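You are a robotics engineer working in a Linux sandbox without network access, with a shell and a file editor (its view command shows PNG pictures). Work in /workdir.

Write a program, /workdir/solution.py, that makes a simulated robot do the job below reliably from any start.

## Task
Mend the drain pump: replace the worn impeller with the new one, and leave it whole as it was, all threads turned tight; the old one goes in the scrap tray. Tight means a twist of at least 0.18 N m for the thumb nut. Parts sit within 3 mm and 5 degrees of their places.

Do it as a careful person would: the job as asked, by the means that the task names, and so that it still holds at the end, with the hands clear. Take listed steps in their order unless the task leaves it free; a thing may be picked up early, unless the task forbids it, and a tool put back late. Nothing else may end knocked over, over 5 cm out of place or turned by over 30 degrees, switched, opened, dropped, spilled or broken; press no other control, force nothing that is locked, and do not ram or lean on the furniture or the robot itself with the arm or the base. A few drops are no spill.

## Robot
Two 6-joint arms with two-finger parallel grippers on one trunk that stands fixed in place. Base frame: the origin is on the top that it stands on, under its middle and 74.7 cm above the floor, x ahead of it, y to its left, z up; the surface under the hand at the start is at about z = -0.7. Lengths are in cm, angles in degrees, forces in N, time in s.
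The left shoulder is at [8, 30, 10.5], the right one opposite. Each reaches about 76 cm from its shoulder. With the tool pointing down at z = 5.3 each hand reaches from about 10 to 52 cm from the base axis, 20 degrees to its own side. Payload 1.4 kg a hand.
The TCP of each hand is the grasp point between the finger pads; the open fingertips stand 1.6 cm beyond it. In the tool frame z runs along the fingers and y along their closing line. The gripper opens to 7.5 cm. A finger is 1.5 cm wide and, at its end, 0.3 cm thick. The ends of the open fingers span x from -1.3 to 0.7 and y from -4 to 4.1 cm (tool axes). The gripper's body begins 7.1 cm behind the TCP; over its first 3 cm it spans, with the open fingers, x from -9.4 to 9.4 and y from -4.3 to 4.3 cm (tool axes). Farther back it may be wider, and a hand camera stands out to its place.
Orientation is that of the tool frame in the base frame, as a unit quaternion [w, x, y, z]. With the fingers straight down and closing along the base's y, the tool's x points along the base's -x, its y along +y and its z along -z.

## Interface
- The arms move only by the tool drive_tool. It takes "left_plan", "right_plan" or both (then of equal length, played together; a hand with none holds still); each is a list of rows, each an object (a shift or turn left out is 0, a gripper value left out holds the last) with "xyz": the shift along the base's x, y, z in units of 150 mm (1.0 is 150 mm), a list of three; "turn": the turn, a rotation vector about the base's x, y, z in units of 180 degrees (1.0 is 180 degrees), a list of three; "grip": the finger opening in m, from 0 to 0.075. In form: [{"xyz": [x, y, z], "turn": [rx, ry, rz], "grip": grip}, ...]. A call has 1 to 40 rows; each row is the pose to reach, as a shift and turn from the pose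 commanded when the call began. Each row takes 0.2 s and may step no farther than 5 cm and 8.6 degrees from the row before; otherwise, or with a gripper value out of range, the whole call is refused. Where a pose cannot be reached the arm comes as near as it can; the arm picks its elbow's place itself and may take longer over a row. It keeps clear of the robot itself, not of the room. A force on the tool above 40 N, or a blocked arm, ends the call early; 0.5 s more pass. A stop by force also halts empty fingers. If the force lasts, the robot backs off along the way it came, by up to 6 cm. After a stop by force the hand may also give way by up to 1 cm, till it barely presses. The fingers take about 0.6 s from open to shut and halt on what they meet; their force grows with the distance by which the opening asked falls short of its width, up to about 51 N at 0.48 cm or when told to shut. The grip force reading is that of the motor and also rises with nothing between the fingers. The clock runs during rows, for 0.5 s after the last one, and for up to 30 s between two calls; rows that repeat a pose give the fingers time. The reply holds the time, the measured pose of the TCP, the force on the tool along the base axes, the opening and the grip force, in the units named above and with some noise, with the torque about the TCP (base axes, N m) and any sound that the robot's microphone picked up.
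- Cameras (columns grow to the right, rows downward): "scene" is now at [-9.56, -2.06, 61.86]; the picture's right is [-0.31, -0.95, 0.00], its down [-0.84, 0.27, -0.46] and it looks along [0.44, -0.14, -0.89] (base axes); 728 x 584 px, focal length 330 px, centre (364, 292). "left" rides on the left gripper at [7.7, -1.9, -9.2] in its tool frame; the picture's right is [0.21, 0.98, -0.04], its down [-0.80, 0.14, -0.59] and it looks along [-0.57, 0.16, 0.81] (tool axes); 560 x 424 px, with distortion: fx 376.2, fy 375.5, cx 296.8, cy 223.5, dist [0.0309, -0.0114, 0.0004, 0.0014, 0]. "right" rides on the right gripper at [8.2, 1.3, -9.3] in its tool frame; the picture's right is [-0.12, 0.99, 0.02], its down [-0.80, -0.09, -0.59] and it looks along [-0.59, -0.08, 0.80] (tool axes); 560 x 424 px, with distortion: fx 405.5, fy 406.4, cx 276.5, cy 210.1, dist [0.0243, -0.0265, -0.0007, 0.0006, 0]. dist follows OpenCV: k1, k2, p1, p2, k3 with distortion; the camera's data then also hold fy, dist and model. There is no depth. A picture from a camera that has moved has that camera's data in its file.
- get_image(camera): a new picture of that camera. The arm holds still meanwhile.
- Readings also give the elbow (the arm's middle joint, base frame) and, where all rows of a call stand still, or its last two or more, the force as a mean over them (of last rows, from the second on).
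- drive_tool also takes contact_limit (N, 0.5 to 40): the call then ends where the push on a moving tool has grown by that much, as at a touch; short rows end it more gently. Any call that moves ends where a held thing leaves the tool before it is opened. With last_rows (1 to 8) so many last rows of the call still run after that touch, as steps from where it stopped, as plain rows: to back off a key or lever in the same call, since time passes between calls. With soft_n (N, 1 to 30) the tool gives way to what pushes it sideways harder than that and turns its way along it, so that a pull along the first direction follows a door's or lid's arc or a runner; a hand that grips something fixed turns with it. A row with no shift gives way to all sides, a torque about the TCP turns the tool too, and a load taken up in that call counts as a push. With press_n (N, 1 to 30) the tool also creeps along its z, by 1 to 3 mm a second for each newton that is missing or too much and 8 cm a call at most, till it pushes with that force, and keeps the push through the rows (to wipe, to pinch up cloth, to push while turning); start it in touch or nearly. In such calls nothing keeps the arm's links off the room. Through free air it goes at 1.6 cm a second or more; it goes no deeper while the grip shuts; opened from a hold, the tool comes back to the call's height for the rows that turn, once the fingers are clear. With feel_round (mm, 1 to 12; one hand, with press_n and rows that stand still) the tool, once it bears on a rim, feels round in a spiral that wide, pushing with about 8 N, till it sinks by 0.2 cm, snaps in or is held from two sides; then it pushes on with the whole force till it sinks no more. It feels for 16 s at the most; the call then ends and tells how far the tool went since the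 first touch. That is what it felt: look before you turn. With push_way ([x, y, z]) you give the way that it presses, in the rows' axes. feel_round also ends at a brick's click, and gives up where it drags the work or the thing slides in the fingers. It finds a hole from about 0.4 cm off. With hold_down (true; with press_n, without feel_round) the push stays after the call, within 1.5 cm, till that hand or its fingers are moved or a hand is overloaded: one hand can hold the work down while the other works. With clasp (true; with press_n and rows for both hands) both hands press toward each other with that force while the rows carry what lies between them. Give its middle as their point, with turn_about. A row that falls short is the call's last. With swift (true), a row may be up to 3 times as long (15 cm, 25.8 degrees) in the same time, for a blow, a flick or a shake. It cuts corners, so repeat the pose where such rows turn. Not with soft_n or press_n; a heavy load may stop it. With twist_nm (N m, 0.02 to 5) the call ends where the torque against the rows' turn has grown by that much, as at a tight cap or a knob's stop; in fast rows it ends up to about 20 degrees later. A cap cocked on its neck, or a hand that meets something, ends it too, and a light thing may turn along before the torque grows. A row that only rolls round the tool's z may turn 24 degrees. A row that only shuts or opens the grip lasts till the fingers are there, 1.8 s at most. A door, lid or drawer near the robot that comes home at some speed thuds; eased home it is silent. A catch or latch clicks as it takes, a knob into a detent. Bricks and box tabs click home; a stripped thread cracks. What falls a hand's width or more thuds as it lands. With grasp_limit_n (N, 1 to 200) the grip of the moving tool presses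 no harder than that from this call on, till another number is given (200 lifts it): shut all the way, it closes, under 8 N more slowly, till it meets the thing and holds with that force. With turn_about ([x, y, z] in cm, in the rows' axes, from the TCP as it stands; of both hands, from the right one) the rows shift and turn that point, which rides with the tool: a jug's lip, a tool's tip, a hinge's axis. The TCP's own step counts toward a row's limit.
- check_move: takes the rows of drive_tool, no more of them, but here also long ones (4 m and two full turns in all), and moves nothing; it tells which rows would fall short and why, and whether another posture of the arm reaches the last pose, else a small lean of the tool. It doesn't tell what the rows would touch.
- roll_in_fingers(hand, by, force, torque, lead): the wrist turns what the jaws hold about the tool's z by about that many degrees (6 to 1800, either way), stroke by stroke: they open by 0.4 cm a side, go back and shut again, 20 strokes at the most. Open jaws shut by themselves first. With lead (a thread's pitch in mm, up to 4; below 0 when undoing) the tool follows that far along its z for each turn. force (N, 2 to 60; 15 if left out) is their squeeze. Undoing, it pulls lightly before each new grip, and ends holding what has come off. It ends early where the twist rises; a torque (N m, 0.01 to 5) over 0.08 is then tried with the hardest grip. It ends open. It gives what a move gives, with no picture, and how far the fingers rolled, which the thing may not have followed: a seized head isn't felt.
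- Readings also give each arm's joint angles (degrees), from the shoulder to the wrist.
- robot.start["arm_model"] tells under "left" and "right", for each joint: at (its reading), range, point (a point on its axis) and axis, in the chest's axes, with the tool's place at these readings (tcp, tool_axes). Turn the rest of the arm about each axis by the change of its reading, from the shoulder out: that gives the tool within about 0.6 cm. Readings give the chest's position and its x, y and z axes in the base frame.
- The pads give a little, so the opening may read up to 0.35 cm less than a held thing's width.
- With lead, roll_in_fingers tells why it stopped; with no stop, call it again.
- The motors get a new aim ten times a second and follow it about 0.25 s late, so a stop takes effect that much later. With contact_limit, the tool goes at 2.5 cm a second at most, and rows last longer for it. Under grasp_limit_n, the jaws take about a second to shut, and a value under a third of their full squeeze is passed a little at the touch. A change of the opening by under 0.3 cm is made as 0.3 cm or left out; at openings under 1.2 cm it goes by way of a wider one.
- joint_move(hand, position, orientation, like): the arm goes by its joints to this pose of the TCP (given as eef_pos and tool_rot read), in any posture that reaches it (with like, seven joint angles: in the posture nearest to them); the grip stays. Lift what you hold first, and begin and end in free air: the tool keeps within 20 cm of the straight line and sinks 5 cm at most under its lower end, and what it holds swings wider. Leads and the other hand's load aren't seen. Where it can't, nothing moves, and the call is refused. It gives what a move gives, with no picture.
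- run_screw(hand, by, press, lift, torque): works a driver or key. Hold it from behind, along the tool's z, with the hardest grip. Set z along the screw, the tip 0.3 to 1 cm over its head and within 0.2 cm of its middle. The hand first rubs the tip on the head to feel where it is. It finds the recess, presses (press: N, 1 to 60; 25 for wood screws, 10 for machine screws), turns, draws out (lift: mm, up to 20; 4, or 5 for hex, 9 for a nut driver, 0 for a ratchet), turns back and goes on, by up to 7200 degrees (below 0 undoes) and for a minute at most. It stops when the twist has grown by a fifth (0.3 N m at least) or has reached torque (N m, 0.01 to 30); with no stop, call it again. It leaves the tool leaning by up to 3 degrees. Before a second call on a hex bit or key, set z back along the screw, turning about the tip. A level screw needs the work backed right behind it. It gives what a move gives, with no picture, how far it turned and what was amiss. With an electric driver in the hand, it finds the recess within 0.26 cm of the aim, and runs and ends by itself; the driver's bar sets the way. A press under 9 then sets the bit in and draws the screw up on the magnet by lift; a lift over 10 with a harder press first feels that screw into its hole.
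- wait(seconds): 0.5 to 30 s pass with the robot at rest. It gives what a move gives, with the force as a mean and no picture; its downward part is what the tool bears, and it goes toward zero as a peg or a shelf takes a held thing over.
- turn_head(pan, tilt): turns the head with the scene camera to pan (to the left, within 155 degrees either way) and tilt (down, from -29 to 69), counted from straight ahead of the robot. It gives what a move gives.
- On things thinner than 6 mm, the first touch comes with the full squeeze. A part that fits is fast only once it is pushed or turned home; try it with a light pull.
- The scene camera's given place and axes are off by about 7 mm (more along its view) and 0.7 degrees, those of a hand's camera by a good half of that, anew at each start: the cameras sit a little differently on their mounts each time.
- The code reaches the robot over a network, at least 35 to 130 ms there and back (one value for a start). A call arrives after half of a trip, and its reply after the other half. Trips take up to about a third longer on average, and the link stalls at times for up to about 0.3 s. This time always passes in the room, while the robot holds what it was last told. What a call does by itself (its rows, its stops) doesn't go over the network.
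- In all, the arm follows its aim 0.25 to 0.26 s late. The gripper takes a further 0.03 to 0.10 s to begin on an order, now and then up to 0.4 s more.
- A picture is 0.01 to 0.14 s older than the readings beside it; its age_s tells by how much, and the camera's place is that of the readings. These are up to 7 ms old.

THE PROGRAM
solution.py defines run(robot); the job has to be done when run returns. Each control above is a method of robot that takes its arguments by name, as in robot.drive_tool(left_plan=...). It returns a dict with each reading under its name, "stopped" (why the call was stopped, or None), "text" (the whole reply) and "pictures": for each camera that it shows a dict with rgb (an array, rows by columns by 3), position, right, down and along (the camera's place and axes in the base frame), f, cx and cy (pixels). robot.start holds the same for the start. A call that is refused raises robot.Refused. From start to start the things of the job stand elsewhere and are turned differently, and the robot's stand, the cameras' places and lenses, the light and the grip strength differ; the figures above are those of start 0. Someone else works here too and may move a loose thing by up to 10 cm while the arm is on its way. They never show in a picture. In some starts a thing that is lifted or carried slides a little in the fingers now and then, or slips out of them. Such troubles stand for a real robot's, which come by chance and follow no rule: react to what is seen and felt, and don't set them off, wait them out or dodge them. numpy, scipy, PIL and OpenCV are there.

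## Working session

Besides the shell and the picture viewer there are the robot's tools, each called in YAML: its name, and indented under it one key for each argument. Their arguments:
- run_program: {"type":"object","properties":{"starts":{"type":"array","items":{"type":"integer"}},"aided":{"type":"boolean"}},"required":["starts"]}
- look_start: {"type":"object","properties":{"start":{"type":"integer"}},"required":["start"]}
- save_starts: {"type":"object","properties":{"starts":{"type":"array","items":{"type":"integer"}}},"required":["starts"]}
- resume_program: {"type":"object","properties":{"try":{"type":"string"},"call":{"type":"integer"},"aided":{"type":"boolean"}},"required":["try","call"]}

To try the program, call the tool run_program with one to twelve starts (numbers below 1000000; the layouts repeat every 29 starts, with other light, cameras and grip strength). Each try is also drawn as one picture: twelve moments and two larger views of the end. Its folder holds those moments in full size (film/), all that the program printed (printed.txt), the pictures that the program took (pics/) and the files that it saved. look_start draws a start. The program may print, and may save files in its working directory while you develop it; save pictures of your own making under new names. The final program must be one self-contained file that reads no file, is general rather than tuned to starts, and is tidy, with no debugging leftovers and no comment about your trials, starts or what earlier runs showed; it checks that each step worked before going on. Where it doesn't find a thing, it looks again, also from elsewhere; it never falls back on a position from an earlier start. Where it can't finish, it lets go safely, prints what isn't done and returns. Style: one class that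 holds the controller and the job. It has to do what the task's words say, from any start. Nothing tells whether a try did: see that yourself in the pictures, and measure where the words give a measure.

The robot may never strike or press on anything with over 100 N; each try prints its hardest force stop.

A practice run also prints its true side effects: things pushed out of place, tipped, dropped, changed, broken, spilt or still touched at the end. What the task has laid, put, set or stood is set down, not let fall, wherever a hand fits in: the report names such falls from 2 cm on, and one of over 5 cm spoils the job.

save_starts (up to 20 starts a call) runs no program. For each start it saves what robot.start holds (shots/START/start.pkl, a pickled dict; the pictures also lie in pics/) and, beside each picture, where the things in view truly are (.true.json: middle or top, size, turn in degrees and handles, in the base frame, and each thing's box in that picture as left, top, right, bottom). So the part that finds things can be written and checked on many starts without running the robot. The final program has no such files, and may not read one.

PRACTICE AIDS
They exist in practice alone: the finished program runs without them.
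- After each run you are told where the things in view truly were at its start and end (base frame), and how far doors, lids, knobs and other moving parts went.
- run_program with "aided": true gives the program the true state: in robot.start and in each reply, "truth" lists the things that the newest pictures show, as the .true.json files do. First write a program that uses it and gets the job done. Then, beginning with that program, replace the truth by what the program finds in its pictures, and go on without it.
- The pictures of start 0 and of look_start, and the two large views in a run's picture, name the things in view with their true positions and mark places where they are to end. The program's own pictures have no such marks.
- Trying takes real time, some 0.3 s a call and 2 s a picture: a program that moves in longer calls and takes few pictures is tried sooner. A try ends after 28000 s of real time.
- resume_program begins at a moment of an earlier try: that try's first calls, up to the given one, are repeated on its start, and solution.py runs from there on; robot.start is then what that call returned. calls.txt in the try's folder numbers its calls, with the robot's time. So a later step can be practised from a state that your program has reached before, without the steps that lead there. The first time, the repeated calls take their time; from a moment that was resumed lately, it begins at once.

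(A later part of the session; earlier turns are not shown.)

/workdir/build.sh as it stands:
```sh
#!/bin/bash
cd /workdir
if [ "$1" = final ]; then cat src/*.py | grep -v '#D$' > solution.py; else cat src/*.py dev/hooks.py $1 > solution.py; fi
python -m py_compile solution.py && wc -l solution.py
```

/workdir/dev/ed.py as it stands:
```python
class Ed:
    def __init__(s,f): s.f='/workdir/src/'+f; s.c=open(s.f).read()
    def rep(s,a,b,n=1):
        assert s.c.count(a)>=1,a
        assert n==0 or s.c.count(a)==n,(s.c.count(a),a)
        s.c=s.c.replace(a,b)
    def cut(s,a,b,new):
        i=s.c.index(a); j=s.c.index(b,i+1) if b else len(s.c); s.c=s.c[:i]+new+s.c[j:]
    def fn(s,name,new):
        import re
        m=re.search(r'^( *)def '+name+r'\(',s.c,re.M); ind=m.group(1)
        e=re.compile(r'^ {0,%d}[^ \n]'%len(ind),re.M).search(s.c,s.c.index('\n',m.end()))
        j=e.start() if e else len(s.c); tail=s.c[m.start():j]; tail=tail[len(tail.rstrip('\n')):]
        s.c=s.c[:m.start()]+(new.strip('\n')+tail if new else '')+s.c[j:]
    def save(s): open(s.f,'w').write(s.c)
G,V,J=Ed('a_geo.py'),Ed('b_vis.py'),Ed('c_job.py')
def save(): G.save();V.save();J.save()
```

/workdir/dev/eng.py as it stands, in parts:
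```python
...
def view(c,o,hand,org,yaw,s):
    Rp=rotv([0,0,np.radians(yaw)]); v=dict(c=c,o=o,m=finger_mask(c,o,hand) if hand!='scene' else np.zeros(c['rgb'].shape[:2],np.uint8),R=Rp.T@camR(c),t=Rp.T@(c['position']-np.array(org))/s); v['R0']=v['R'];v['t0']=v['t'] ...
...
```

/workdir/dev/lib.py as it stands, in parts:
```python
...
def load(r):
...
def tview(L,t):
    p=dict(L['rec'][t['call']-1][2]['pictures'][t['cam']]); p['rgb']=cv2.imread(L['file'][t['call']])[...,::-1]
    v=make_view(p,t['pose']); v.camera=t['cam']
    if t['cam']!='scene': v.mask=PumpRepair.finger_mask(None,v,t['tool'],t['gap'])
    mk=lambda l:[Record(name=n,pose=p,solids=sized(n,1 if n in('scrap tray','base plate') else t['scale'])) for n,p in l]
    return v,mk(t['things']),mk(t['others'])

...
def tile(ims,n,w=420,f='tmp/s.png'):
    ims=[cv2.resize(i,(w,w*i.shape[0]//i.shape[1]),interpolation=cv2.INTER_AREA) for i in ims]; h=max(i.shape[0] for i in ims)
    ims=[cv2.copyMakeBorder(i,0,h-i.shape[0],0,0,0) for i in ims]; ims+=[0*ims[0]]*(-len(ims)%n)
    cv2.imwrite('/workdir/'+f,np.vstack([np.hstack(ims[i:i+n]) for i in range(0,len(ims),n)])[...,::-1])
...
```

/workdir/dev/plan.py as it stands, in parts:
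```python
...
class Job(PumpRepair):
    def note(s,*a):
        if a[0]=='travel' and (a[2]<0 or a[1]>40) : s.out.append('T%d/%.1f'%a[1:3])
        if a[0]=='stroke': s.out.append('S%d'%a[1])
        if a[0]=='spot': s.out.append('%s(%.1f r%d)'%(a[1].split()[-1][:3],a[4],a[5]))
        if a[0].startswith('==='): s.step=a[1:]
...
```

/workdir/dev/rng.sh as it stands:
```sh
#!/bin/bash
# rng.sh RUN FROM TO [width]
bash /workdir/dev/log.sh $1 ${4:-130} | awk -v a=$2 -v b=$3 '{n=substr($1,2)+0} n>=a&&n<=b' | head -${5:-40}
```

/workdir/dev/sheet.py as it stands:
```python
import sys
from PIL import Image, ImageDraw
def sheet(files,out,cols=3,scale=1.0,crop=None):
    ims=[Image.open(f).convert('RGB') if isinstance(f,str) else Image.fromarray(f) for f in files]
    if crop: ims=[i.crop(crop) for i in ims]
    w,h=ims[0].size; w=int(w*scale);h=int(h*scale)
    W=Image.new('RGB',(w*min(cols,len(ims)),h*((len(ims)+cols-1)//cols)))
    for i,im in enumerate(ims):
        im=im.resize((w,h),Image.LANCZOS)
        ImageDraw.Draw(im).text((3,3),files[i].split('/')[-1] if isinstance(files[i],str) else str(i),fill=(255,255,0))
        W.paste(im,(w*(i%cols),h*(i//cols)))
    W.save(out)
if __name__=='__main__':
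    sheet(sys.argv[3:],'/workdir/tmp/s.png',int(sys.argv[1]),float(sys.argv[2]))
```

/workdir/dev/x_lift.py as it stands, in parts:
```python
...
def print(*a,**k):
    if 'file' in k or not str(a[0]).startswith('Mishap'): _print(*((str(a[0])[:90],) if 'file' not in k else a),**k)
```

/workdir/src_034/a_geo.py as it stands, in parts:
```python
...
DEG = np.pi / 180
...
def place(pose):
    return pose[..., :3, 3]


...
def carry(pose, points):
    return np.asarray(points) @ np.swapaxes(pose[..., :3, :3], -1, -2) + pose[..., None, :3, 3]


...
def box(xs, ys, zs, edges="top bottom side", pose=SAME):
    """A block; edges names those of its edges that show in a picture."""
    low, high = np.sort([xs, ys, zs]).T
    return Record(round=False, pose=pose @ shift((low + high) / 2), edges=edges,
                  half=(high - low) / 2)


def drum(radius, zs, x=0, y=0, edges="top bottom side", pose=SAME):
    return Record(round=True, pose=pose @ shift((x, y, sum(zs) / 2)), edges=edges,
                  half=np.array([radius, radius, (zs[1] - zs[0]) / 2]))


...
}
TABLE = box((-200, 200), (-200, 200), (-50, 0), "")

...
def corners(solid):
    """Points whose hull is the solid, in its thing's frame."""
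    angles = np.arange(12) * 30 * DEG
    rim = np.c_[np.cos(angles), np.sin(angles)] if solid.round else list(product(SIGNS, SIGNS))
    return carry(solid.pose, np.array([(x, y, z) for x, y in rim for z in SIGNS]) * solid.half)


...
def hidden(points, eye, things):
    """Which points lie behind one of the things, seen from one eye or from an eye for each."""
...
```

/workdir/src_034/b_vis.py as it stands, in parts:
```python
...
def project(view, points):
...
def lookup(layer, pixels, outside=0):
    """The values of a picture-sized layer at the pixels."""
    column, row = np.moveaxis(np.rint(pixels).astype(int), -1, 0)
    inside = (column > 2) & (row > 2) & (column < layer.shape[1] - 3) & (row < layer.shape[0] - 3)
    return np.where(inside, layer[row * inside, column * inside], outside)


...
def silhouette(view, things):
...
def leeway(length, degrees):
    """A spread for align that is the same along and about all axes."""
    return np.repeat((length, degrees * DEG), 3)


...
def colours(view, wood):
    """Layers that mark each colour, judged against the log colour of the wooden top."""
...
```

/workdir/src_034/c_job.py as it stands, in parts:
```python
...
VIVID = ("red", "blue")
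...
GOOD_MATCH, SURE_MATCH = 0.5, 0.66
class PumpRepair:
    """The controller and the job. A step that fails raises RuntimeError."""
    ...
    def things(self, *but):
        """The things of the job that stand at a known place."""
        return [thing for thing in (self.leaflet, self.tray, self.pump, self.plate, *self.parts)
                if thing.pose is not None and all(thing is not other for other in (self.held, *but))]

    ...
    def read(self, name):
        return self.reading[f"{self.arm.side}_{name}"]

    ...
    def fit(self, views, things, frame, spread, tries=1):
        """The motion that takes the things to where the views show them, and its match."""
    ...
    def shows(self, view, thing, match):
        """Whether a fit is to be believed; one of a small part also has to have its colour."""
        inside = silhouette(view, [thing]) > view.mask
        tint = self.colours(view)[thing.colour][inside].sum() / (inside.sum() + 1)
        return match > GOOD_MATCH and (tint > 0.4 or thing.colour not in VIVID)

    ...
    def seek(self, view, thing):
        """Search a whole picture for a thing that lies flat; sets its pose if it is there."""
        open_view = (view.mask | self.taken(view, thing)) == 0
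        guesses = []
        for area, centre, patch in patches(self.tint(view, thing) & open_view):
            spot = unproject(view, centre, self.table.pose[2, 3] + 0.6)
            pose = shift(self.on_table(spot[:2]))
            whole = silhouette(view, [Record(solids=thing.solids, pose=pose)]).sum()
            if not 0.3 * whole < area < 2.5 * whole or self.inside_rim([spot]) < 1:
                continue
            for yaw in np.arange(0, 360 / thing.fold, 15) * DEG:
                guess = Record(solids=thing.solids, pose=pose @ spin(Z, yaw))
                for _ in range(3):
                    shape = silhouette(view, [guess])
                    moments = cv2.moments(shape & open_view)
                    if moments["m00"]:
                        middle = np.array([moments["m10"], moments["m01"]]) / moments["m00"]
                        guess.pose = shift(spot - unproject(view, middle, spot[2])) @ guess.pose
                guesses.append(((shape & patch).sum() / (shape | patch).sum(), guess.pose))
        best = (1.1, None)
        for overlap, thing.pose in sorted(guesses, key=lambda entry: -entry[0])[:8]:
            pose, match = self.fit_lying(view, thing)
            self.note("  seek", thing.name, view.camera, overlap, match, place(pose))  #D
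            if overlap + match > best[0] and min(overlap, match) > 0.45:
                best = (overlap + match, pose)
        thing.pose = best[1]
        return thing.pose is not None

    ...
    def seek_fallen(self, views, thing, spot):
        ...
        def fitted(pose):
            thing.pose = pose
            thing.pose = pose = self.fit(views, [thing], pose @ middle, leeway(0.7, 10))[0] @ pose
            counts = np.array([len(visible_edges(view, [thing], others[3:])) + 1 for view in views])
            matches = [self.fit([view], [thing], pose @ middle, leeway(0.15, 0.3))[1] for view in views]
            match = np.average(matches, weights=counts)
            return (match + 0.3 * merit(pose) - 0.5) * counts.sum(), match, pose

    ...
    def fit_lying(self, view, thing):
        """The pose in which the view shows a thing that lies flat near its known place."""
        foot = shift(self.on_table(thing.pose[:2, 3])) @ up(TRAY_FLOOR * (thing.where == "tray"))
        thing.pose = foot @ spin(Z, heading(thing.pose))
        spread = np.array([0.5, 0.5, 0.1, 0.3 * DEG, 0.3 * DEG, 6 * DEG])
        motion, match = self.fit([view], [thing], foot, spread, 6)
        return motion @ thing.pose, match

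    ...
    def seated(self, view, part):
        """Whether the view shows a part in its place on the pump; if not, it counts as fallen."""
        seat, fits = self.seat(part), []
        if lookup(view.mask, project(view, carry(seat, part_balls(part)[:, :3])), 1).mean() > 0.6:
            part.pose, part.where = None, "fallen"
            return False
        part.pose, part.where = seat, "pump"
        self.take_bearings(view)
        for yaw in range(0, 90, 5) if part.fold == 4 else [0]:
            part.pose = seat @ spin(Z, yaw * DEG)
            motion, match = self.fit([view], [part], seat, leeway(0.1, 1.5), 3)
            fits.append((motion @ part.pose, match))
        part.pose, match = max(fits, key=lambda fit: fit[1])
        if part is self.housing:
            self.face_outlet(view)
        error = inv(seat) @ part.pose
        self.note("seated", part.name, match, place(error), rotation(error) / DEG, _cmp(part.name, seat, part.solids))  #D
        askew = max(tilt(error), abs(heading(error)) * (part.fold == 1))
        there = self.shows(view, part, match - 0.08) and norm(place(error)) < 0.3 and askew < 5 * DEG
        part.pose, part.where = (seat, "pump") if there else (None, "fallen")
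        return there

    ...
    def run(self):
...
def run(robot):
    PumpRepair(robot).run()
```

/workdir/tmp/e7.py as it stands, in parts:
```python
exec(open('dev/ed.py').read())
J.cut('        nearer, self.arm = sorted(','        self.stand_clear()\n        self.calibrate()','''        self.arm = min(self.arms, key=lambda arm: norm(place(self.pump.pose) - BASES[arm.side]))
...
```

```bash
cd /workdir && grep -e '^\[28[67]' -e '^\[29[01]' -e '^\[279' -e '^\[264' runs/034_start225/out.txt | grep fit | cut -c1-150; for d in runs/028_* runs/03[014]_*; do bash dev/log.sh $(basename $d) 200 | grep '] seated' ; done | python3 -c "
import sys,re,numpy as np,collections
D=collections.defaultdict(list); f=lambda s:np.array([float(x if x not in ('.','-.') else 0) for x in s.split()])
for l in sys.stdin:
    m=re.match(r'\[\d+\] seated ([a-z ]+) (-?[\d.]+) \[(.*?)\] \[(.*?)\] err \[(.*?)\]',l)
    if m and np.linalg.norm(f(m[5]))<1.3 and float(m[2])>.6: D[m[1]].append(np.linalg.norm(f(m[3])))
for k in sorted(D): print(k,len(D[k]),np.sort(D[k])[-6:].round(2))
"; cat dev/log.sh | tail -3; grep -a -c . runs/034_start222/out.txt; grep -a MISHAP runs/034_start222/out.txt | cut -c1-150
```

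```text
[264 t442.8]    fit pump right 0.68 381 d [-0.01 -0.07 -0.03] [0.04 0.02 0.05]
[264 t442.8]    fit housing right 0.73 332 d [ 0.02 -0.02  0.  ] [-0.37 -0.2  -0.05] at [ 16.57 -16.94   8.82] err [0.17 0.26 0.22] yaw -95.6/-95.0 ti
[279 t468.2]    fit clamp bar right 0.75 332 d [-0.   -0.02 -0.01] [0.22 0.08 0.01] at [ 18.17 -17.11  12.85] err [0.07 0.19 0.35] yaw -95.5/-95.0 til
[279 t468.2]    fit clamp bar right 0.75 332 d [-0.01 -0.04  0.02] [0.16 0.26 0.12] at [ 18.16 -17.13  12.88] err [0.06 0.17 0.38] yaw -95.4/-95.0 til
[279 t468.2]    fit pump right 0.66 184 d [-0.05 -0.04 -0.  ] [-0.07 -0.    0.16]
[287 t482.1]    fit pump right 0.61 465 d [-0.03  0.03  0.01] [-0.08 -0.25 -0.01]
[287 t482.1]    fit pump right 0.62 465 d [-0.03  0.03  0.01] [-0.19 -0.26  0.02]
[287 t482.1]    fit clamp bar right 0.81 324 d [-0.06 -0.19  0.3 ] [-0.96  1.51  0.76] at [ 18.14 -17.27   9.95] err [0.14 0.03 0.55] yaw -94.7/-94.0 
[291 t484.4]    fit pump right 0.62 442 d [-0.02 -0.   -0.02] [ 0.08  0.   -0.06]
[291 t484.4]    fit pump right 0.62 442 d [-0.02 -0.   -0.02] [ 0.08  0.01 -0.04]
[291 t484.4]    fit clamp bar right 0.82 302 d [-0.08 -0.19  0.35] [-1.08  2.21  0.81] at [ 18.12 -17.27  10.  ] err [0.12 0.03 0.6 ] yaw -94.7/-94.0 
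clamp bar 51 [0.22 0.23 0.26 0.27 0.36 0.4 ]
housing 52 [0.05 0.05 0.06 0.06 0.06 0.07]
new impeller 45 [0.11 0.12 0.13 0.13 0.14 0.17]
shaft clip 50 [0.06 0.07 0.07 0.1  0.12 0.12]
thumb nut 75 [0.28 0.28 0.29 0.32 0.32 0.35]
worn impeller 5 [0.03 0.04 0.04 0.08 0.12]
#!/bin/bash
# compact log view
grep -v -e '] fingers ' -e 'overview' -e ' seek ' -e '  fit ' -e 'travel [0-9]* 0.00' -e '^  ' /workdir/runs/$1/out.txt | sed -e 's/  */ /g; s/\[ /[/g; s/ \]/]/g; s/\([ [-]\)0\./\1./g; s/ t[0-9.]*\]/]/; s/ at \[[^]]*\]//; s/ \(left\|right\) / /' | cut -c1-${2:-170}
497
[123 t256.4] MISHAP the clamp bar slipped out of the fingers ['take', 'rise', 'drive'] [ 21.7  -10.34  12.92]
```

```bash
cd /workdir && cat > tmp/sv.py <<'E'
exec(open('/workdir/dev/lib.py').read())
import os,re,collections,subprocess
D=collections.defaultdict(list); f=lambda s:np.array([float(x if x not in ('.','-.') else 0) for x in s.split()])
for d in sorted(glob.glob('runs/03[01]_*')+glob.glob('runs/028_*')):
    r=os.path.basename(d); L=load(r); prev=''
    for l in subprocess.run(['bash','dev/log.sh',r,'200'],capture_output=True,text=True).stdout.splitlines():
        m=re.match(r'\[(\d+)\] seated ([a-z ]+) (-?[\d.]+) \[(.*?)\] \[.*?\] err \[(.*?)\]',l); p,prev=prev,l
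        if not m or float(m[3])<.58: continue
        ts=[t for t in L['tr'] if t['call']==int(m[1])]; t=[t for t in ts if t['things'][0][0]==m[2]][0]; P=ts[0]['things'][0][1]
        s=place(t['things'][0][1])-place(t['pose']); e=P[:3,:3]@f(m[4])
        D[m[2],'MISHAP' in p or 'inspect' in p].append((round(norm(np.cross(e,s/norm(s))),2),round(norm(e),2)))
for k in sorted(D): print(k,len(D[k]),np.array(sorted(D[k]))[-5:].T.tolist(),np.max(D[k],0))
E
OMP_NUM_THREADS=1 python3 tmp/sv.py
```

```text
('clamp bar', False) 32 [[0.06, 0.06, 0.06, 0.06, 0.07], [0.09, 0.11, 0.11, 0.22, 0.07]] [0.07 0.26]
('clamp bar', True) 9 [[0.04, 0.04, 0.05, 0.06, 0.07], [0.17, 0.21, 0.13, 0.12, 0.09]] [0.07 0.22]
('housing', False) 41 [[0.04, 0.04, 0.04, 0.05, 0.05], [0.04, 0.05, 0.07, 0.05, 0.06]] [0.05 0.07]
('new impeller', False) 32 [[0.04, 0.04, 0.04, 0.04, 0.04], [0.05, 0.07, 0.11, 0.11, 0.14]] [0.04 0.17]
('new impeller', True) 1 [[0.04], [0.04]] [0.04 0.04]
('shaft clip', False) 32 [[0.03, 0.03, 0.03, 0.03, 0.03], [0.03, 0.03, 0.03, 0.04, 0.04]] [0.03 0.05]
('shaft clip', True) 6 [[0.01, 0.02, 0.05, 0.09, 0.1], [0.1, 0.07, 0.06, 0.12, 0.12]] [0.1  0.12]
('thumb nut', False) 62 [[0.11, 0.12, 0.13, 0.14, 0.15], [0.14, 0.13, 0.14, 0.14, 0.16]] [0.15 0.17]
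('thumb nut', True) 13 [[0.22, 0.24, 0.25, 0.25, 0.25], [0.32, 0.27, 0.26, 0.28, 0.35]] [0.25 0.35]
('worn impeller', True) 5 [[0.01, 0.02, 0.02, 0.02, 0.03], [0.04, 0.03, 0.08, 0.12, 0.04]] [0.03 0.12]
```

```bash
cd /workdir && cat > tmp/e.py <<'E'
exec(open('dev/ed.py').read())
J.rep('''        error = inv(seat) @ part.pose
        self.note("seated"''','''        error, eye = inv(seat) @ part.pose, place(inv(seat) @ view.pose)
        self.note("seated"''')
J.rep('''        there = self.shows(view, part, match - 0.08) and norm(place(error)) < 0.3 and askew < 5 * DEG
''','''        aside = max(norm(np.cross(place(error), eye)) / norm(eye), norm(place(error)) / 2)
        there = self.shows(view, part, match - 0.08) and aside < 0.28 and askew < 5 * DEG
''')
save()
E
python3 tmp/e.py; bash build.sh; for d in runs/00* runs/01* runs/02[0-6]* runs/034*; do rm -rf $d/pics; done; du -sh runs
```

```text
1819 solution.py
5.6G	runs
```

run_program:
  starts: [244,245,246,247,248,249,250,251,252,253,254,255]
  aided: true

```text
start 244: the program ran to its end; ended at 744 s after 450 calls; force stops 0; side effects: none; picture: runs/035_start244/film.png
truly, at the start (base frame, cm): new impeller middle [11.8, -19.3, 0.7], turned 136.0 degrees; pump housing middle [20.1, -12.6, 8.0], turned -76.0 degrees; clamp bar middle [21.6, -12.3, 8.7], turned -76.0 degrees; thumb nut middle [20.4, -7.6, 9.4], turned 58.0 degrees; thumb nut middle [22.8, -16.9, 9.4], turned -76.0 degrees; scrap top [33.5, -35.7, 0.0], turned -75.0 degrees; scrap tray middle [33.5, -35.7, 1.1], turned -75.0 degrees; dust filter middle [55.1, -35.7, 0.4], turned -60.0 degrees; leaflet middle [41.6, -0.5, 12.4], turned -71.0 degrees; trim sleeve middle [14.2, -46.3, 2.5], turned -49.0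 degrees
truly, at the end (base frame, cm): pump housing middle [20.1, -12.6, 8.0], turned -76.0 degrees; clamp bar middle [21.5, -12.2, 8.7], turned -76.0 degrees; thumb nut middle [20.4, -7.6, 9.4], turned 146.0 degrees; thumb nut middle [22.8, -16.9, 9.4], turned -62.0 degrees; worn impeller middle [34.1, -37.7, 1.1], turned -134.0 degrees; scrap top [33.5, -35.7, 0.0], turned -75.0 degrees; scrap tray middle [33.5, -35.7, 1.1], turned -75.0 degrees; leaflet middle [41.6, -0.5, 12.4], turned -71.0 degrees; dust filter middle [55.1, -35.7, 0.4], turned -60.0 degrees
The pump is mended.

start 245: the program ran to its end; ended at 677 s after 426 calls; force stops 0; side effects: none; picture: runs/035_start245/film.png
truly, at the start (base frame, cm): new impeller middle [15.1, -22.6, 0.7], turned 55.0 degrees; pump housing middle [18.5, -9.5, 7.9], turned -80.0 degrees; clamp bar middle [19.9, -9.2, 8.6], turned -80.0 degrees; thumb nut middle [19.1, -4.5, 9.3], turned -80.0 degrees; thumb nut middle [20.7, -14.0, 9.3], turned -80.0 degrees; scrap top [30.6, -35.8, 0.0], turned -72.0 degrees; dust filter middle [45.5, -32.2, 0.4], turned -100.0 degrees; scrap tray middle [30.6, -35.8, 1.1], turned -72.0 degrees; leaflet middle [44.4, 1.5, 12.7], turned -61.0 degrees; trim sleeve middle [5.8, -46.1, 2.5], turned -38.0 degrees
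truly, at the end (base frame, cm): pump housing middle [18.5, -9.5, 7.9], turned -81.0 degrees; clamp bar middle [19.9, -9.3, 8.6], turned -81.0 degrees; thumb nut middle [19.1, -4.5, 9.3], turned 78.0 degrees; thumb nut middle [20.7, -14.0, 9.3], turned -177.0 degrees; worn impeller middle [31.4, -37.9, 1.1], turned 153.0 degrees; scrap top [30.6, -35.8, 0.0], turned -72.0 degrees; scrap tray middle [30.6, -35.8, 1.1], turned -72.0 degrees; dust filter middle [45.5, -32.2, 0.4], turned -100.0 degrees; leaflet middle [44.4, 1.5, 12.7], turned -61.0 degrees; trim sleeve middle [5.8, -46.1, 2.5], turned -38.0 degrees
The pump is mended.

start 246: the program ran to its end; ended at 710 s after 448 calls; force stops 0; side effects: none; picture: runs/035_start246/film.png
truly, at the start (base frame, cm): new impeller middle [13.8, 6.3, 0.5], turned 113.0 degrees; pump housing middle [17.6, 17.2, 8.5], turned -93.0 degrees; clamp bar middle [19.2, 17.1, 9.3], turned -93.0 degrees; thumb nut middle [19.5, 22.5, 10.2], turned 79.0 degrees; thumb nut middle [18.9, 11.7, 10.1], turned -93.0 degrees; scrap top [23.1, -12.2, -0.3], turned -84.0 degrees; leaflet middle [48.5, 24.0, 13.1], turned -110.0 degrees; dust filter middle [40.5, -18.8, 0.1], turned -64.0 degrees; scrap tray middle [23.1, -12.2, 0.8], turned -84.0 degrees; trim sleeve middle [-0.9, -14.5, 2.2], turned -83.0 degrees
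truly, at the end (base frame, cm): pump housing middle [17.6, 17.2, 8.5], turned -93.0 degrees; clamp bar middle [19.1, 17.2, 9.3], turned -94.0 degrees; shaft clip middle [19.2, 17.1, 8.7], turned -95.0 degrees; thumb nut middle [19.5, 22.5, 10.1], turned 116.0 degrees; thumb nut middle [18.9, 11.7, 10.1], turned 60.0 degrees; worn impeller middle [23.0, -10.3, 0.9], turned -129.0 degrees; scrap top [23.1, -12.2, -0.3], turned -84.0 degrees; leaflet middle [48.5, 24.0, 13.1], turned -110.0 degrees; dust filter middle [40.5, -18.8, 0.1], turned -64.0 degrees; scrap tray middle [23.1, -12.2, 0.8], turned -84.0 degrees; trim sleeve middle [-0.9, -14.5, 2.2], turned -83.0 degrees
The pump is mended.

start 247: the program ran to its end; ended at 806 s after 563 calls; force stops 0; side effects: none; picture: runs/035_start247/film.png
truly, at the start (base frame, cm): new impeller middle [13.9, 5.3, 0.7], turned -96.0 degrees; pump housing middle [13.1, 16.9, 8.0], turned -91.0 degrees; clamp bar middle [14.5, 16.9, 8.7], turned -91.0 degrees; thumb nut middle [14.6, 21.7, 9.6], turned -148.0 degrees; thumb nut middle [14.5, 12.0, 9.6], turned -140.0 degrees; scrap top [19.6, -11.5, 0.0], turned -95.0 degrees; leaflet middle [42.6, 24.4, 12.5], turned -96.0 degrees; dust filter middle [34.5, -15.4, 0.5], turned -36.0 degrees; scrap tray middle [19.6, -11.5, 1.1], turned -95.0 degrees
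truly, at the end (base frame, cm): pump housing middle [13.1, 16.9, 8.0], turned -90.0 degrees; clamp bar middle [14.5, 16.9, 8.7], turned -91.0 degrees; shaft clip middle [14.5, 16.9, 8.2], turned -106.0 degrees; thumb nut middle [14.6, 21.7, 9.4], turned -77.0 degrees; thumb nut middle [14.5, 12.0, 9.4], turned 95.0 degrees; worn impeller middle [19.7, -9.8, 1.1], turned -125.0 degrees; scrap top [19.6, -11.5, 0.0], turned -95.0 degrees; leaflet middle [42.6, 24.4, 12.5], turned -96.0 degrees; dust filter middle [34.5, -15.4, 0.5], turned -36.0 degrees; scrap tray middle [19.6, -11.5, 1.1], turned -95.0 degrees; trim sleeve middle [-4.6, -13.5, 2.5], turned -127.0 degrees
The pump is mended.

start 248: the program ran to its end; ended at 713 s after 447 calls; force stops 0; side effects: none; picture: runs/035_start248/film.png
truly, at the start (base frame, cm): new impeller middle [25.7, -35.9, 0.9], turned -29.0 degrees; pump housing middle [18.7, -21.9, 8.9], turned -84.0 degrees; clamp bar middle [20.4, -21.8, 9.7], turned -84.0 degrees; thumb nut middle [19.8, -16.3, 10.5], turned -84.0 degrees; thumb nut middle [20.9, -27.2, 10.5], turned -84.0 degrees; leaflet middle [49.4, -20.5, 13.0], turned -88.0 degrees; scrap tray middle [29.2, -48.7, 1.1], turned -71.0 degrees; dust filter middle [50.6, -49.0, 0.5], turned -88.0 degrees; trim sleeve middle [5.8, -56.0, 2.5], turned -39.0 degrees
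truly, at the end (base frame, cm): pump housing middle [18.7, -22.0, 8.9], turned -84.0 degrees; clamp bar middle [20.3, -21.9, 9.7], turned -84.0 degrees; thumb nut middle [19.8, -16.3, 10.5], turned -84.0 degrees; thumb nut middle [20.9, -27.2, 10.5], turned -89.0 degrees; worn impeller middle [30.0, -50.7, 1.3], turned -115.0 degrees; scrap top [29.2, -48.7, 0.0], turned -71.0 degrees; scrap tray middle [29.2, -48.7, 1.1], turned -71.0 degrees; leaflet middle [49.4, -20.5, 13.0], turned -88.0 degrees; trim sleeve middle [5.8, -56.0, 2.5], turned -39.0 degrees; dust filter middle [50.6, -49.0, 0.5], turned -88.0 degrees
The pump is mended.

start 249: the program ran to its end; ended at 686 s after 425 calls; force stops 0; side effects: none; picture: runs/035_start249/film.png
truly, at the start (base frame, cm): new impeller middle [17.0, -0.3, 0.5], turned 153.0 degrees; pump housing middle [16.3, -16.1, 8.4], turned -98.0 degrees; clamp bar middle [17.9, -16.3, 9.2], turned -98.0 degrees; thumb nut middle [18.7, -11.0, 10.2], turned 22.0 degrees; thumb nut middle [17.1, -21.7, 10.0], turned -98.0 degrees; leaflet middle [45.5, -22.7, 11.7], turned -86.0 degrees; scrap tray middle [19.8, -44.7, 0.7], turned -101.0 degrees; dust filter middle [38.6, -56.2, 0.1], turned -98.0 degrees; trim sleeve middle [-1.4, -46.0, 2.1], turned -57.0 degrees
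truly, at the end (base frame, cm): pump housing middle [16.2, -16.1, 8.4], turned -99.0 degrees; clamp bar middle [17.8, -16.4, 9.2], turned -98.0 degrees; thumb nut middle [18.7, -11.0, 10.0], turned -29.0 degrees; thumb nut middle [17.1, -21.7, 10.0], turned 6.0 degrees; worn impeller middle [20.2, -42.7, 0.9], turned 160.0 degrees; scrap top [19.8, -44.7, -0.4], turned -101.0 degrees; leaflet middle [45.5, -22.7, 11.7], turned -86.0 degrees; scrap tray middle [19.8, -44.7, 0.7], turned -101.0 degrees; trim sleeve middle [-1.4, -46.0, 2.1], turned -57.0 degrees; dust filter middle [38.6, -56.2, 0.1], turned -98.0 degrees
The pump is mended.

start 250: the program ran to its end; ended at 730 s after 441 calls; force stops 0; side effects: none; picture: runs/035_start250/film.png
truly, at the start (base frame, cm): new impeller middle [27.0, 35.5, 0.9], turned 65.0 degrees; pump housing middle [17.2, 12.2, 8.1], turned -91.0 degrees; clamp bar middle [18.7, 12.1, 8.8], turned -91.0 degrees; thumb nut middle [18.8, 17.0, 9.6], turned 24.0 degrees; thumb nut middle [18.6, 7.3, 9.6], turned -133.0 degrees; scrap top [24.3, -13.5, 0.2], turned -86.0 degrees; dust filter middle [36.0, -24.7, 0.6], turned -111.0 degrees; leaflet middle [49.7, 15.1, 12.8], turned -107.0 degrees; scrap tray middle [24.3, -13.5, 1.3], turned -86.0 degrees; trim sleeve middle [-1.5, -17.7, 2.7], turned -136.0 degrees
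truly, at the end (base frame, cm): pump housing middle [17.2, 12.2, 8.1], turned -91.0 degrees; clamp bar middle [18.6, 12.2, 8.8], turned -92.0 degrees; shaft clip middle [18.7, 12.1, 8.3], turned -90.0 degrees; thumb nut middle [18.8, 17.0, 9.6], turned 179.0 degrees; thumb nut middle [18.6, 7.3, 9.6], turned 26.0 degrees; worn impeller middle [24.2, -11.9, 1.3], turned -70.0 degrees; scrap top [24.3, -13.5, 0.2], turned -86.0 degrees; dust filter middle [36.0, -24.7, 0.6], turned -111.0 degrees; leaflet middle [49.7, 15.1, 12.8], turned -107.0 degrees; scrap tray middle [24.3, -13.5, 1.3], turned -86.0 degrees; trim sleeve middle [-1.5, -17.7, 2.7], turned -136.0 degrees
The pump is mended.

start 251: the program ran to its end; ended at 714 s after 437 calls; force stops 0; side effects: none; picture: runs/035_start251/film.png
truly, at the start (base frame, cm): new impeller middle [19.1, 5.3, 1.2], turned 3.0 degrees; pump housing middle [19.6, -10.1, 8.9], turned -81.0 degrees; clamp bar middle [21.2, -9.9, 9.7], turned -81.0 degrees; thumb nut middle [20.4, -4.7, 10.6], turned 82.0 degrees; thumb nut middle [22.0, -15.1, 10.6], turned -76.0 degrees; scrap top [31.8, -34.1, 0.4], turned -91.0 degrees; scrap tray middle [31.8, -34.1, 1.5], turned -91.0 degrees; dust filter middle [50.2, -39.7, 0.8], turned -59.0 degrees; leaflet middle [39.4, 0.7, 13.1], turned -73.0 degrees; trim sleeve middle [12.9, -41.5, 2.9], turned -81.0 degrees
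truly, at the end (base frame, cm): pump housing middle [19.6, -10.1, 8.9], turned -81.0 degrees; clamp bar middle [21.1, -9.8, 9.7], turned -81.0 degrees; thumb nut middle [20.4, -4.7, 10.5], turned 118.0 degrees; thumb nut middle [22.0, -15.1, 10.5], turned -101.0 degrees; worn impeller middle [31.8, -36.1, 1.6], turned -151.0 degrees; scrap top [31.8, -34.1, 0.4], turned -91.0 degrees; scrap tray middle [31.8, -34.1, 1.5], turned -91.0 degrees; trim sleeve middle [12.9, -41.5, 2.9], turned -81.0 degrees; leaflet middle [39.4, 0.7, 13.1], turned -73.0 degrees; dust filter middle [50.2, -39.7, 0.8], turned -59.0 degrees
The pump is mended.

start 252: the program ran to its end; ended at 696 s after 400 calls; force stops 0; side effects: none; picture: runs/035_start252/film.png
truly, at the start (base frame, cm): new impeller middle [24.4, 37.2, 0.4], turned 120.0 degrees; pump housing middle [17.7, 18.7, 8.0], turned -91.0 degrees; clamp bar middle [19.2, 18.7, 8.8], turned -91.0 degrees; thumb nut middle [19.3, 23.8, 9.6], turned -91.0 degrees; thumb nut middle [19.1, 13.5, 9.6], turned -91.0 degrees; scrap top [25.5, -7.1, -0.4], turned -94.0 degrees; leaflet middle [48.3, 24.7, 13.5], turned -103.0 degrees; dust filter middle [38.8, -12.0, 0.1], turned -95.0 degrees; scrap tray middle [25.5, -7.1, 0.7], turned -94.0 degrees; trim sleeve middle [7.1, -10.8, 2.1], turned -69.0 degrees
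truly, at the end (base frame, cm): pump housing middle [17.6, 18.7, 8.0], turned -91.0 degrees; clamp bar middle [19.2, 18.7, 8.8], turned -91.0 degrees; thumb nut middle [19.3, 23.8, 9.6], turned 132.0 degrees; thumb nut middle [19.1, 13.5, 9.6], turned -39.0 degrees; worn impeller middle [25.9, -5.1, 0.8], turned -124.0 degrees; scrap top [25.5, -7.1, -0.4], turned -94.0 degrees; dust filter middle [38.8, -12.0, 0.1], turned -95.0 degrees; leaflet middle [48.3, 24.7, 13.5], turned -103.0 degrees; scrap tray middle [25.5, -7.1, 0.7], turned -94.0 degrees; trim sleeve middle [7.1, -10.8, 2.1], turned -69.0 degrees
The pump is mended.

start 253: the program ran to its end; ended at 680 s after 412 calls; force stops 0; side effects: none; picture: runs/035_start253/film.png
truly, at the start (base frame, cm): new impeller middle [16.9, 3.0, 0.2], turned 23.0 degrees; pump housing middle [14.2, -10.6, 8.0], turned -91.0 degrees; clamp bar middle [15.8, -10.6, 8.7], turned -91.0 degrees; thumb nut middle [15.9, -5.3, 9.6], turned 147.0 degrees; thumb nut middle [15.7, -15.8, 9.5], turned -91.0 degrees; scrap top [20.8, -36.0, -0.6], turned -95.0 degrees; scrap tray middle [20.8, -36.0, 0.5], turned -95.0 degrees; leaflet middle [40.7, -13.2, 11.8], turned -81.0 degrees; dust filter middle [41.0, -49.0, -0.1], turned -107.0 degrees; trim sleeve middle [2.5, -45.0, 1.9], turned -35.0 degrees
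truly, at the end (base frame, cm): pump housing middle [14.1, -10.5, 8.0], turned -91.0 degrees; clamp bar middle [15.7, -10.5, 8.7], turned -91.0 degrees; thumb nut middle [15.9, -5.3, 9.6], turned 29.0 degrees; thumb nut middle [15.7, -15.8, 9.6], turned 154.0 degrees; worn impeller middle [20.8, -38.0, 0.6], turned 116.0 degrees; scrap top [20.8, -36.0, -0.6], turned -95.0 degrees; scrap tray middle [20.8, -36.0, 0.5], turned -95.0 degrees; leaflet middle [40.7, -13.2, 11.8], turned -81.0 degrees; dust filter middle [41.0, -49.0, -0.1], turned -107.0 degrees; trim sleeve middle [2.5, -45.0, 1.9], turned -35.0 degrees
The pump is mended.

start 254: the program ran to its end; ended at 1173 s after 692 calls; force stops 2, the hardest at 56 N; side effects: none; picture: runs/035_start254/film.png
truly, at the start (base frame, cm): new impeller middle [23.4, 4.5, 0.7], turned -60.0 degrees; pump housing middle [16.4, -17.1, 8.6], turned -95.0 degrees; clamp bar middle [18.0, -17.3, 9.4], turned -95.0 degrees; thumb nut middle [18.5, -11.9, 10.2], turned -95.0 degrees; thumb nut middle [17.5, -22.6, 10.4], turned 150.0 degrees; scrap top [21.8, -44.3, -0.2], turned -110.0 degrees; scrap tray middle [21.8, -44.3, 0.9], turned -110.0 degrees; dust filter middle [36.9, -55.9, 0.3], turned -95.0 degrees; trim sleeve middle [-0.4, -51.7, 2.3], turned -53.0 degrees; leaflet middle [43.7, -14.0, 13.1], turned -110.0 degrees
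truly, at the end (base frame, cm): pump housing middle [16.3, -17.1, 8.6], turned -95.0 degrees; clamp bar middle [17.9, -17.3, 9.4], turned -95.0 degrees; thumb nut middle [18.5, -11.9, 10.2], turned -152.0 degrees; thumb nut middle [17.5, -22.6, 10.2], turned 53.0 degrees; worn impeller middle [22.4, -42.4, 1.1], turned -170.0 degrees; scrap top [21.8, -44.3, -0.2], turned -110.0 degrees; scrap tray middle [21.8, -44.3, 0.9], turned -110.0 degrees; leaflet middle [43.7, -14.0, 13.1], turned -110.0 degrees; dust filter middle [36.9, -55.9, 0.3], turned -95.0 degrees; trim sleeve middle [-0.4, -51.7, 2.3], turned -53.0 degrees
Mishap: the thumb nut slipped out of the fingers.
Mishap: the thumb nut doesn't sit in its place.
Mishap: the thumb nut doesn't sit in its place.
Mishap: the fingers didn't close on the thumb nut.
Mishap: the thumb nut slipped out of the fingers.
Mishap: stopped in row 8 (right hand): the force on the tool passed its limit at 44 N (the readings are from after the stop); the commanded pose is now the measured one.
Mishap: the thumb nut slipped out of the fingers.
Mishap: the thumb nut slipped out of the fingers.
Mishap: the thumb nut slipped out of the fingers.
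Stopped because the thumb nut could not be put in its place. Not done: thumb nut fitted

start 255: the program ran to its end; ended at 713 s after 419 calls; force stops 0; side effects: none; picture: runs/035_start255/film.png
truly, at the start (base frame, cm): new impeller middle [15.1, 0.6, 0.9], turned -61.0 degrees; pump housing middle [17.7, -17.6, 8.3], turned -94.0 degrees; clamp bar middle [19.1, -17.7, 9.0], turned -94.0 degrees; thumb nut middle [19.5, -12.8, 9.8], turned -24.0 degrees; thumb nut middle [18.8, -22.6, 9.9], turned 137.0 degrees; leaflet middle [44.0, -21.0, 13.1], turned -98.0 degrees; scrap tray middle [22.3, -46.4, 1.3], turned -92.0 degrees; dust filter middle [43.6, -50.8, 0.7], turned -36.0 degrees; trim sleeve middle [-1.2, -49.3, 2.7], turned -40.0 degrees
truly, at the end (base frame, cm): pump housing middle [17.6, -17.5, 8.3], turned -94.0 degrees; clamp bar middle [19.1, -17.6, 9.0], turned -94.0 degrees; thumb nut middle [19.5, -12.8, 9.7], turned -2.0 degrees; thumb nut middle [18.8, -22.6, 9.7], turned -35.0 degrees; worn impeller middle [22.4, -46.5, 1.3], turned 178.0 degrees; scrap top [22.3, -46.4, 0.2], turned -92.0 degrees; leaflet middle [44.0, -21.0, 13.1], turned -98.0 degrees; scrap tray middle [22.3, -46.4, 1.3], turned -92.0 degrees; dust filter middle [43.6, -50.8, 0.7], turned -36.0 degrees; trim sleeve middle [-1.2, -49.3, 2.7], turned -40.0 degrees
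The pump is mended.
```

```bash
cd /workdir; bash dev/log.sh 035_start254 135 | awk '/MISHAP/{p=1} p' | grep -e MISHAP -e found -e '] tight' -e '] hold' -e 'seated thumb nut .[5-9]' -e '!!' -e pull | sed 's/thumb //g; s/the //g' | head -40
```

```text
[57] MISHAP nut slipped out of fingers ['lay_down', 'set_down', 'travel', 'drive'] [14.89 -4.38 5.62]
[70] found nut table err [-.1 .4 .] yaw 141.4/-104.0 tilt 3.4/180
[80] found nut table err [-.23 .28 .28] yaw .2/-104.0 tilt .1/180
[89] hold nut .65 .68 [-.06 .05 2.22] [-2.2 -1.27] err [-.23 .33 .14] yaw -2.1/-104.0 tilt 2.7/179
[92] hold nut .60 .68 [-.06 .06 2.23] [-2.04 -1.91] err [-.18 .27 .07] yaw 38.5/-63.0 tilt .6/178
[136] pull 6.78 .66
[139] hold nut .69 .77 [-.19 . 2.04] [-3.09 -.36] err [.01 .23 4.24] yaw -175.7/-95.0 tilt 3.0/0
[142] hold nut .80 .83 [-.18 .02 2.05] [-3.45 -1.26] err [5.77 .51 3.47] yaw 39.2/-62.0 tilt 1.4/178
[156] hold clamp bar .85 .86 [-.29 . 1.86] [.24 .2] err [.23 .27 3.92] yaw -95.7/-95.0 tilt .3/0
[159] hold clamp bar .87 .87 [-.26 . 1.83] [.17 .32] err [-7.4 23.75 -5.88] yaw -79.9/-95.0 tilt .2/0
[173] hold housing .25 .79 [-.36 -.03 7.39] [-1. .26] err [.29 .24 2.79] yaw -96.4/-95.0 tilt 1.6/0
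[176] hold housing .79 .79 [-.37 -.03 7.41] [-.87 .21] err [-13.35 6.24 -2.9] yaw -119.6/-95.0 tilt .1/0
[190] !! drive_tool ['heard: pop']
[191] hold shaft clip .93 .96 [-.18 .02 1.86] [.07 -.86]
[194] hold shaft clip .80 .89 [-.32 -.01 2.03] [.32 -.19]
[209] hold worn impeller .86 .86 [.01 .01 3.43] [-.89 -.15]
[213] hold worn impeller .85 .85 [-. .01 3.43] [-.54 -.19]
[230] hold new impeller .80 .85 [-.06 .02 3.17] [-1.28 -.56] err [-.12 .27 3.84] yaw 120.1/-60.0 tilt 1.4/0
[232] hold new impeller .80 .85 [-.04 .02 3.14] [-1.3 -.82] err [-5.1 -21.42 10.74] yaw 85.1/-60.0 tilt .6/0
[235] hold new impeller .83 .86 [-.04 .03 3.13] [-1.03 -.91] err [-5.19 -21.54 9.96] yaw 84.2/-60.0 tilt .4/0
[252] hold shaft clip .95 .96 [-.29 -.03 1.87] [.1 .21]
[254] hold shaft clip .95 .96 [-.29 -.02 1.87] [-.08 .01]
[259] hold shaft clip .96 .97 [-.29 -.03 1.87] [.08 .18]
[264] !! drive_tool ['heard: snap']
[278] hold housing .76 .75 [-.13 -.04 5.68] [.17 .44] err [-13.4 6.12 -1.46] yaw -117.2/-95.0 tilt .1/0
[280] hold housing .77 .78 [-.12 -.04 5.65] [.2 .39] err [.2 .19 5.38] yaw -95.8/-95.0 tilt .5/0
[283] hold housing .76 .77 [-.11 -.04 5.64] [.07 .43] err [.18 .26 2.] yaw -95.6/-95.0 tilt .3/0
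[299] hold clamp bar .87 .87 [-.28 .01 1.73] [.55 .4] err [-7.55 23.64 -5.89] yaw -79.9/-95.0 tilt .3/0
[301] hold clamp bar .86 .86 [-.28 .01 1.75] [.59 .26] err [.1 .58 4.41] yaw -95.5/-95.0 tilt .2/0
[305] hold clamp bar .84 .84 [-.29 .01 1.75] [.57 .24] err [.17 .32 3.62] yaw -95.3/-95.0 tilt .6/0
[322] hold nut .85 .86 [-.14 -.03 2.3] [-.3 .44] err [6.01 .18 2.13] yaw 39.2/-62.0 tilt 1.4/178
[324] hold nut .87 .88 [-.13 -.02 2.3] [-.47 .14] err [.1 .34 3.28] yaw -50.2/-95.0 tilt .5/0
[329] hold nut .88 .87 [-.13 -.02 2.3] [-.43 -.06] err [.18 .17 2.3] yaw -51.0/-95.0 tilt .3/0
[356] !! drive_tool ['stopped in row 11 (right hand): torque grew by amount asked; commanded pose is now measured one']
[368] tight [.28, .35, .38, .44] 11
[371] seated nut .75 [.01 .08 -.07] [1.5 -2.22 -.05] err [.23 .23 .38] yaw -95.4/-95.0 tilt .0/0
[381] hold nut .56 .66 [-.33 -.04 2.42] [.44 1.01] err [-.05 .33 -.16] yaw 40.6/-62.0 tilt 1.1/180
[383] hold nut .66 .66 [-.33 -.03 2.42] [.3 .7] err [.33 .18 -.22] yaw -4.4/-107.0 tilt .2/179
[388] hold nut .67 .67 [-.33 -.04 2.42] [.25 .68] err [.27 .26 -.25] yaw -5.3/-108.0 tilt .4/179
[412] !! drive_tool ['stopped in row 14 (right hand): torque grew by amount asked; commanded pose is now measured one']
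```

```bash
cd /workdir && sed -n '70,80p' dev/lib.py; bash dev/rng.sh 035_start254 58 90 140 40 | grep -e fallen -e follow | sed 's/thumb //'; cat > tmp/iy.py <<'E'
exec(open('/workdir/dev/lib.py').read())
ims=[]; L=load('035_start254')
P=[t for t in L['tr'] if t['call']==70][-1]['things'][0][1]
for c in (61,64,67,70,72,80,89,139):
    c=min([n for n in L['file'] if 'scene' not in L['file'][n]],key=lambda n:abs(n-c))
    im=cv2.imread(L['file'][c])[...,::-1].copy(); cv2.putText(im,str(c),(5,30),0,1,(255,0,255),2); ims.append(im)
tile(ims,4,340)
E
python3 tmp/iy.py
```

```text
def replay(run,until):
    j=PumpRepair(Replay(run,until))
    try: j.run()
    except Stop: pass
    return j
def drops(pat='024_*'):
    for f in sorted(glob.glob(f'/workdir/runs/{pat}/drops.pkl')):
        r=f.split('/')[-2]; L=load(r)
        for d in pickle.load(open(f,'rb')):
            j=PumpRepair(Fake(L['start'])); j.set_scale(L['scale']); j.table.pose=up(L['pump'][2,3]-PLATE); j.bare=L['bare']; j.wood=d['wood']; j.walls=d['walls']; j.rim=d['rim']; j.strangers=d['strangers']
            for a,b in zip(j.arms,L['arms']): a.errors,a.anchor,a.mount=b.errors,b.anchor,b.mount
[70] fallen nut 4 126.97 .72 .53 err [-.1 .4 .] yaw 141.4/-104.0 tilt 3.4/180
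[72] follow nut .61 [.12 -.17 .22] err [-.02 .28 .22] yaw 140.1/-104.0 tilt .1/180
[82] follow nut .64 [.06 .05 -.13] err [-.17 .33 .15] yaw -.0/-104.0 tilt .1/180
[86] follow nut .63 [. .05 -.07] err [-.17 .38 .09] yaw -.0/-104.0 tilt .1/180
```

View /workdir/tmp/s.png

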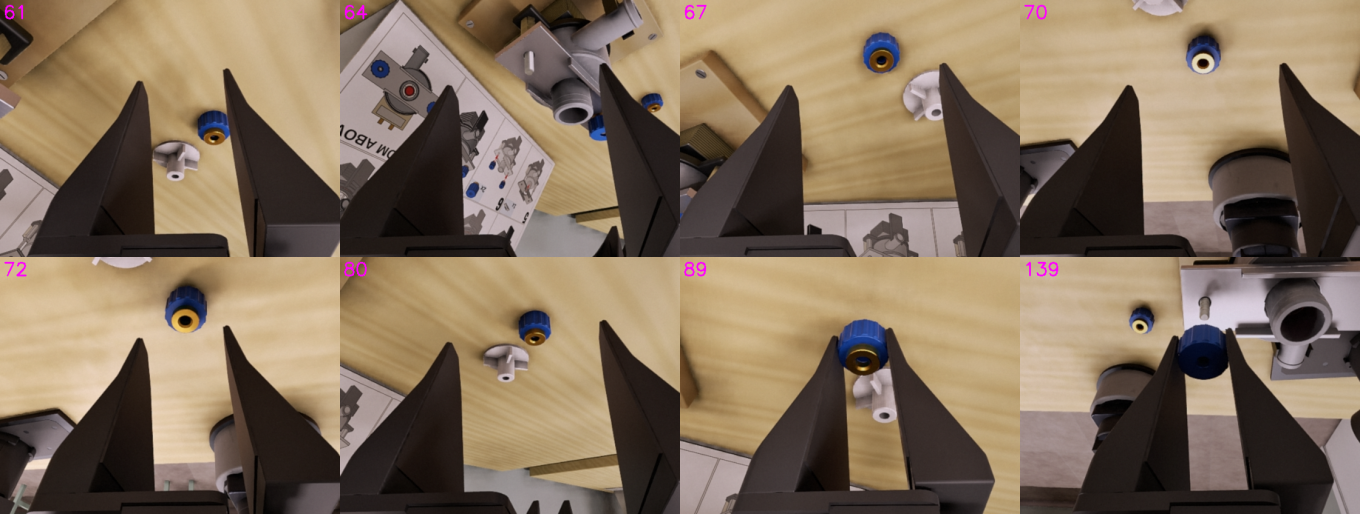

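```bash
cd /workdir && cat > tmp/e.py <<'E'
exec(open('dev/ed.py').read())
J.fn('shows','''
    def wrong_end(self, view, thing):
        """For a nut, how much of its blue end looks like brass in the view, or its brass end blue."""
        if thing.name != "thumb nut":
            return 0
        rings = corners(NUT_ENDS) * self.scale
        points = carry(thing.pose, rings)
        pixels = project(view, points)
        covered = hidden(points, place(view.pose), [thing, *self.things()]) | lookup(view.mask, pixels, 1)
        warmth = lookup(np.log((view.image[..., 0] + 8) / (view.image[..., 2] + 8)), pixels)
        return 2 * np.mean((np.where(rings[:, 2] > 1, warmth, -warmth) > 0.15) > covered)

    def shows(self, view, thing, match):
        """Whether a fit is to be believed; one of a small part also has to have its colours."""
        inside = silhouette(view, [thing]) > view.mask
        tint = self.colours(view)[thing.colour][inside].sum() / (inside.sum() + 1)
        coloured = thing.colour not in VIVID or tint > 0.4 > self.wrong_end(view, thing)
        return match > GOOD_MATCH and coloured
''')
J.rep('''            pose, match = self.fit_lying(view, thing)
            self.note("  seek", thing.name, view.camera, overlap, match, place(pose))  #D
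            if overlap + match > best[0] and min(overlap, match) > 0.45:
                best = (overlap + match, pose)
''','''            thing.pose, match = self.fit_lying(view, thing)
            self.note("  seek", thing.name, view.camera, overlap, match, place(thing.pose))  #D
            if overlap + match > best[0] and min(overlap, match) > 0.45 > self.wrong_end(view, thing):
                best = (overlap + match, thing.pose)
''')
J.rep('''            matches = [self.fit([view], [thing], pose @ middle, leeway(0.15, 0.3))[1] for view in views]
''','''            matches = [self.fit([view], [thing], pose @ middle, leeway(0.15, 0.3))[1]
                       - 0.4 * self.wrong_end(view, thing) for view in views]
''')
G.rep('''TABLE = box(''','''NUT_ENDS = drum(0.52, (0, 1.86))
TABLE = box(''')
save()
E
python3 tmp/e.py; cat > tmp/we.py <<'E'
exec(open('/workdir/dev/lib.py').read())
import os
j=PumpRepair.__new__(PumpRepair); n=0
for d in sorted(glob.glob('runs/03[15]_*')+glob.glob('runs/02[78]_*')):
    L=load(os.path.basename(d)); best={}; out=[]
    for t in L['tr']:
        if t['things'][0][0]=='thumb nut' and t['match']>best.get(t['call'],{'match':.55})['match']: best[t['call']]=t
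    for c,t in best.items():
        v,th,ot=tview(L,t); j.things=lambda:ot; j.scale=t['scale']; w=j.wrong_end(v,th[0]); n+=1
        if w>.2: out.append(f'{c}:{w:.1f}')
    if out: print(d[5:],*out[:14])
print(n)
E
OMP_NUM_THREADS=1 python3 tmp/we.py; sed -n '81,90p' dev/lib.py | cut -c1-200; ls tmp/*.py dev/*.py | xargs grep -l 'drops(' 
```

```text
031_start176 129:1.0 137:0.9
035_start254 67:1.0 70:1.0 64:1.0 72:1.0 74:0.9 77:1.0 80:1.0 82:1.0 86:1.0 89:0.9 92:0.9 100:0.8 374:1.0 378:1.0
1021
            j.arm=j.arms[d['arm']=='right']
            al=[j.leaflet,j.tray,j.pump,j.plate,*j.parts]
            for n,p,s in d['things']:
                t=[t for t in al if t.name==n and t.pose is None][0]; t.pose,t.solids=p,s
            for t in j.parts:
                if t.pose is None or t.pose[2,3]<3: t.where='table'
            part=[t for t in al if t.name==d['name']][0]; part.last_seen=d['last']; part.where='fallen'; views=[]
            for c,cam,pose,m in d['views']:
                p=dict(L['rec'][c-1][2]['pictures'][cam]); p['rgb']=cv2.imread(L['file'][c])[...,::-1]; v=make_view(p,pose); v.camera=cam; v.call=c; v.reading=L['read'][c]
                v.mask=np.unpackbits(m).reshape(v.mask.shape); views.append(v)
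dev/lib.py
tmp/d1.py
tmp/d2.py
tmp/d3.py
tmp/s2.py
```

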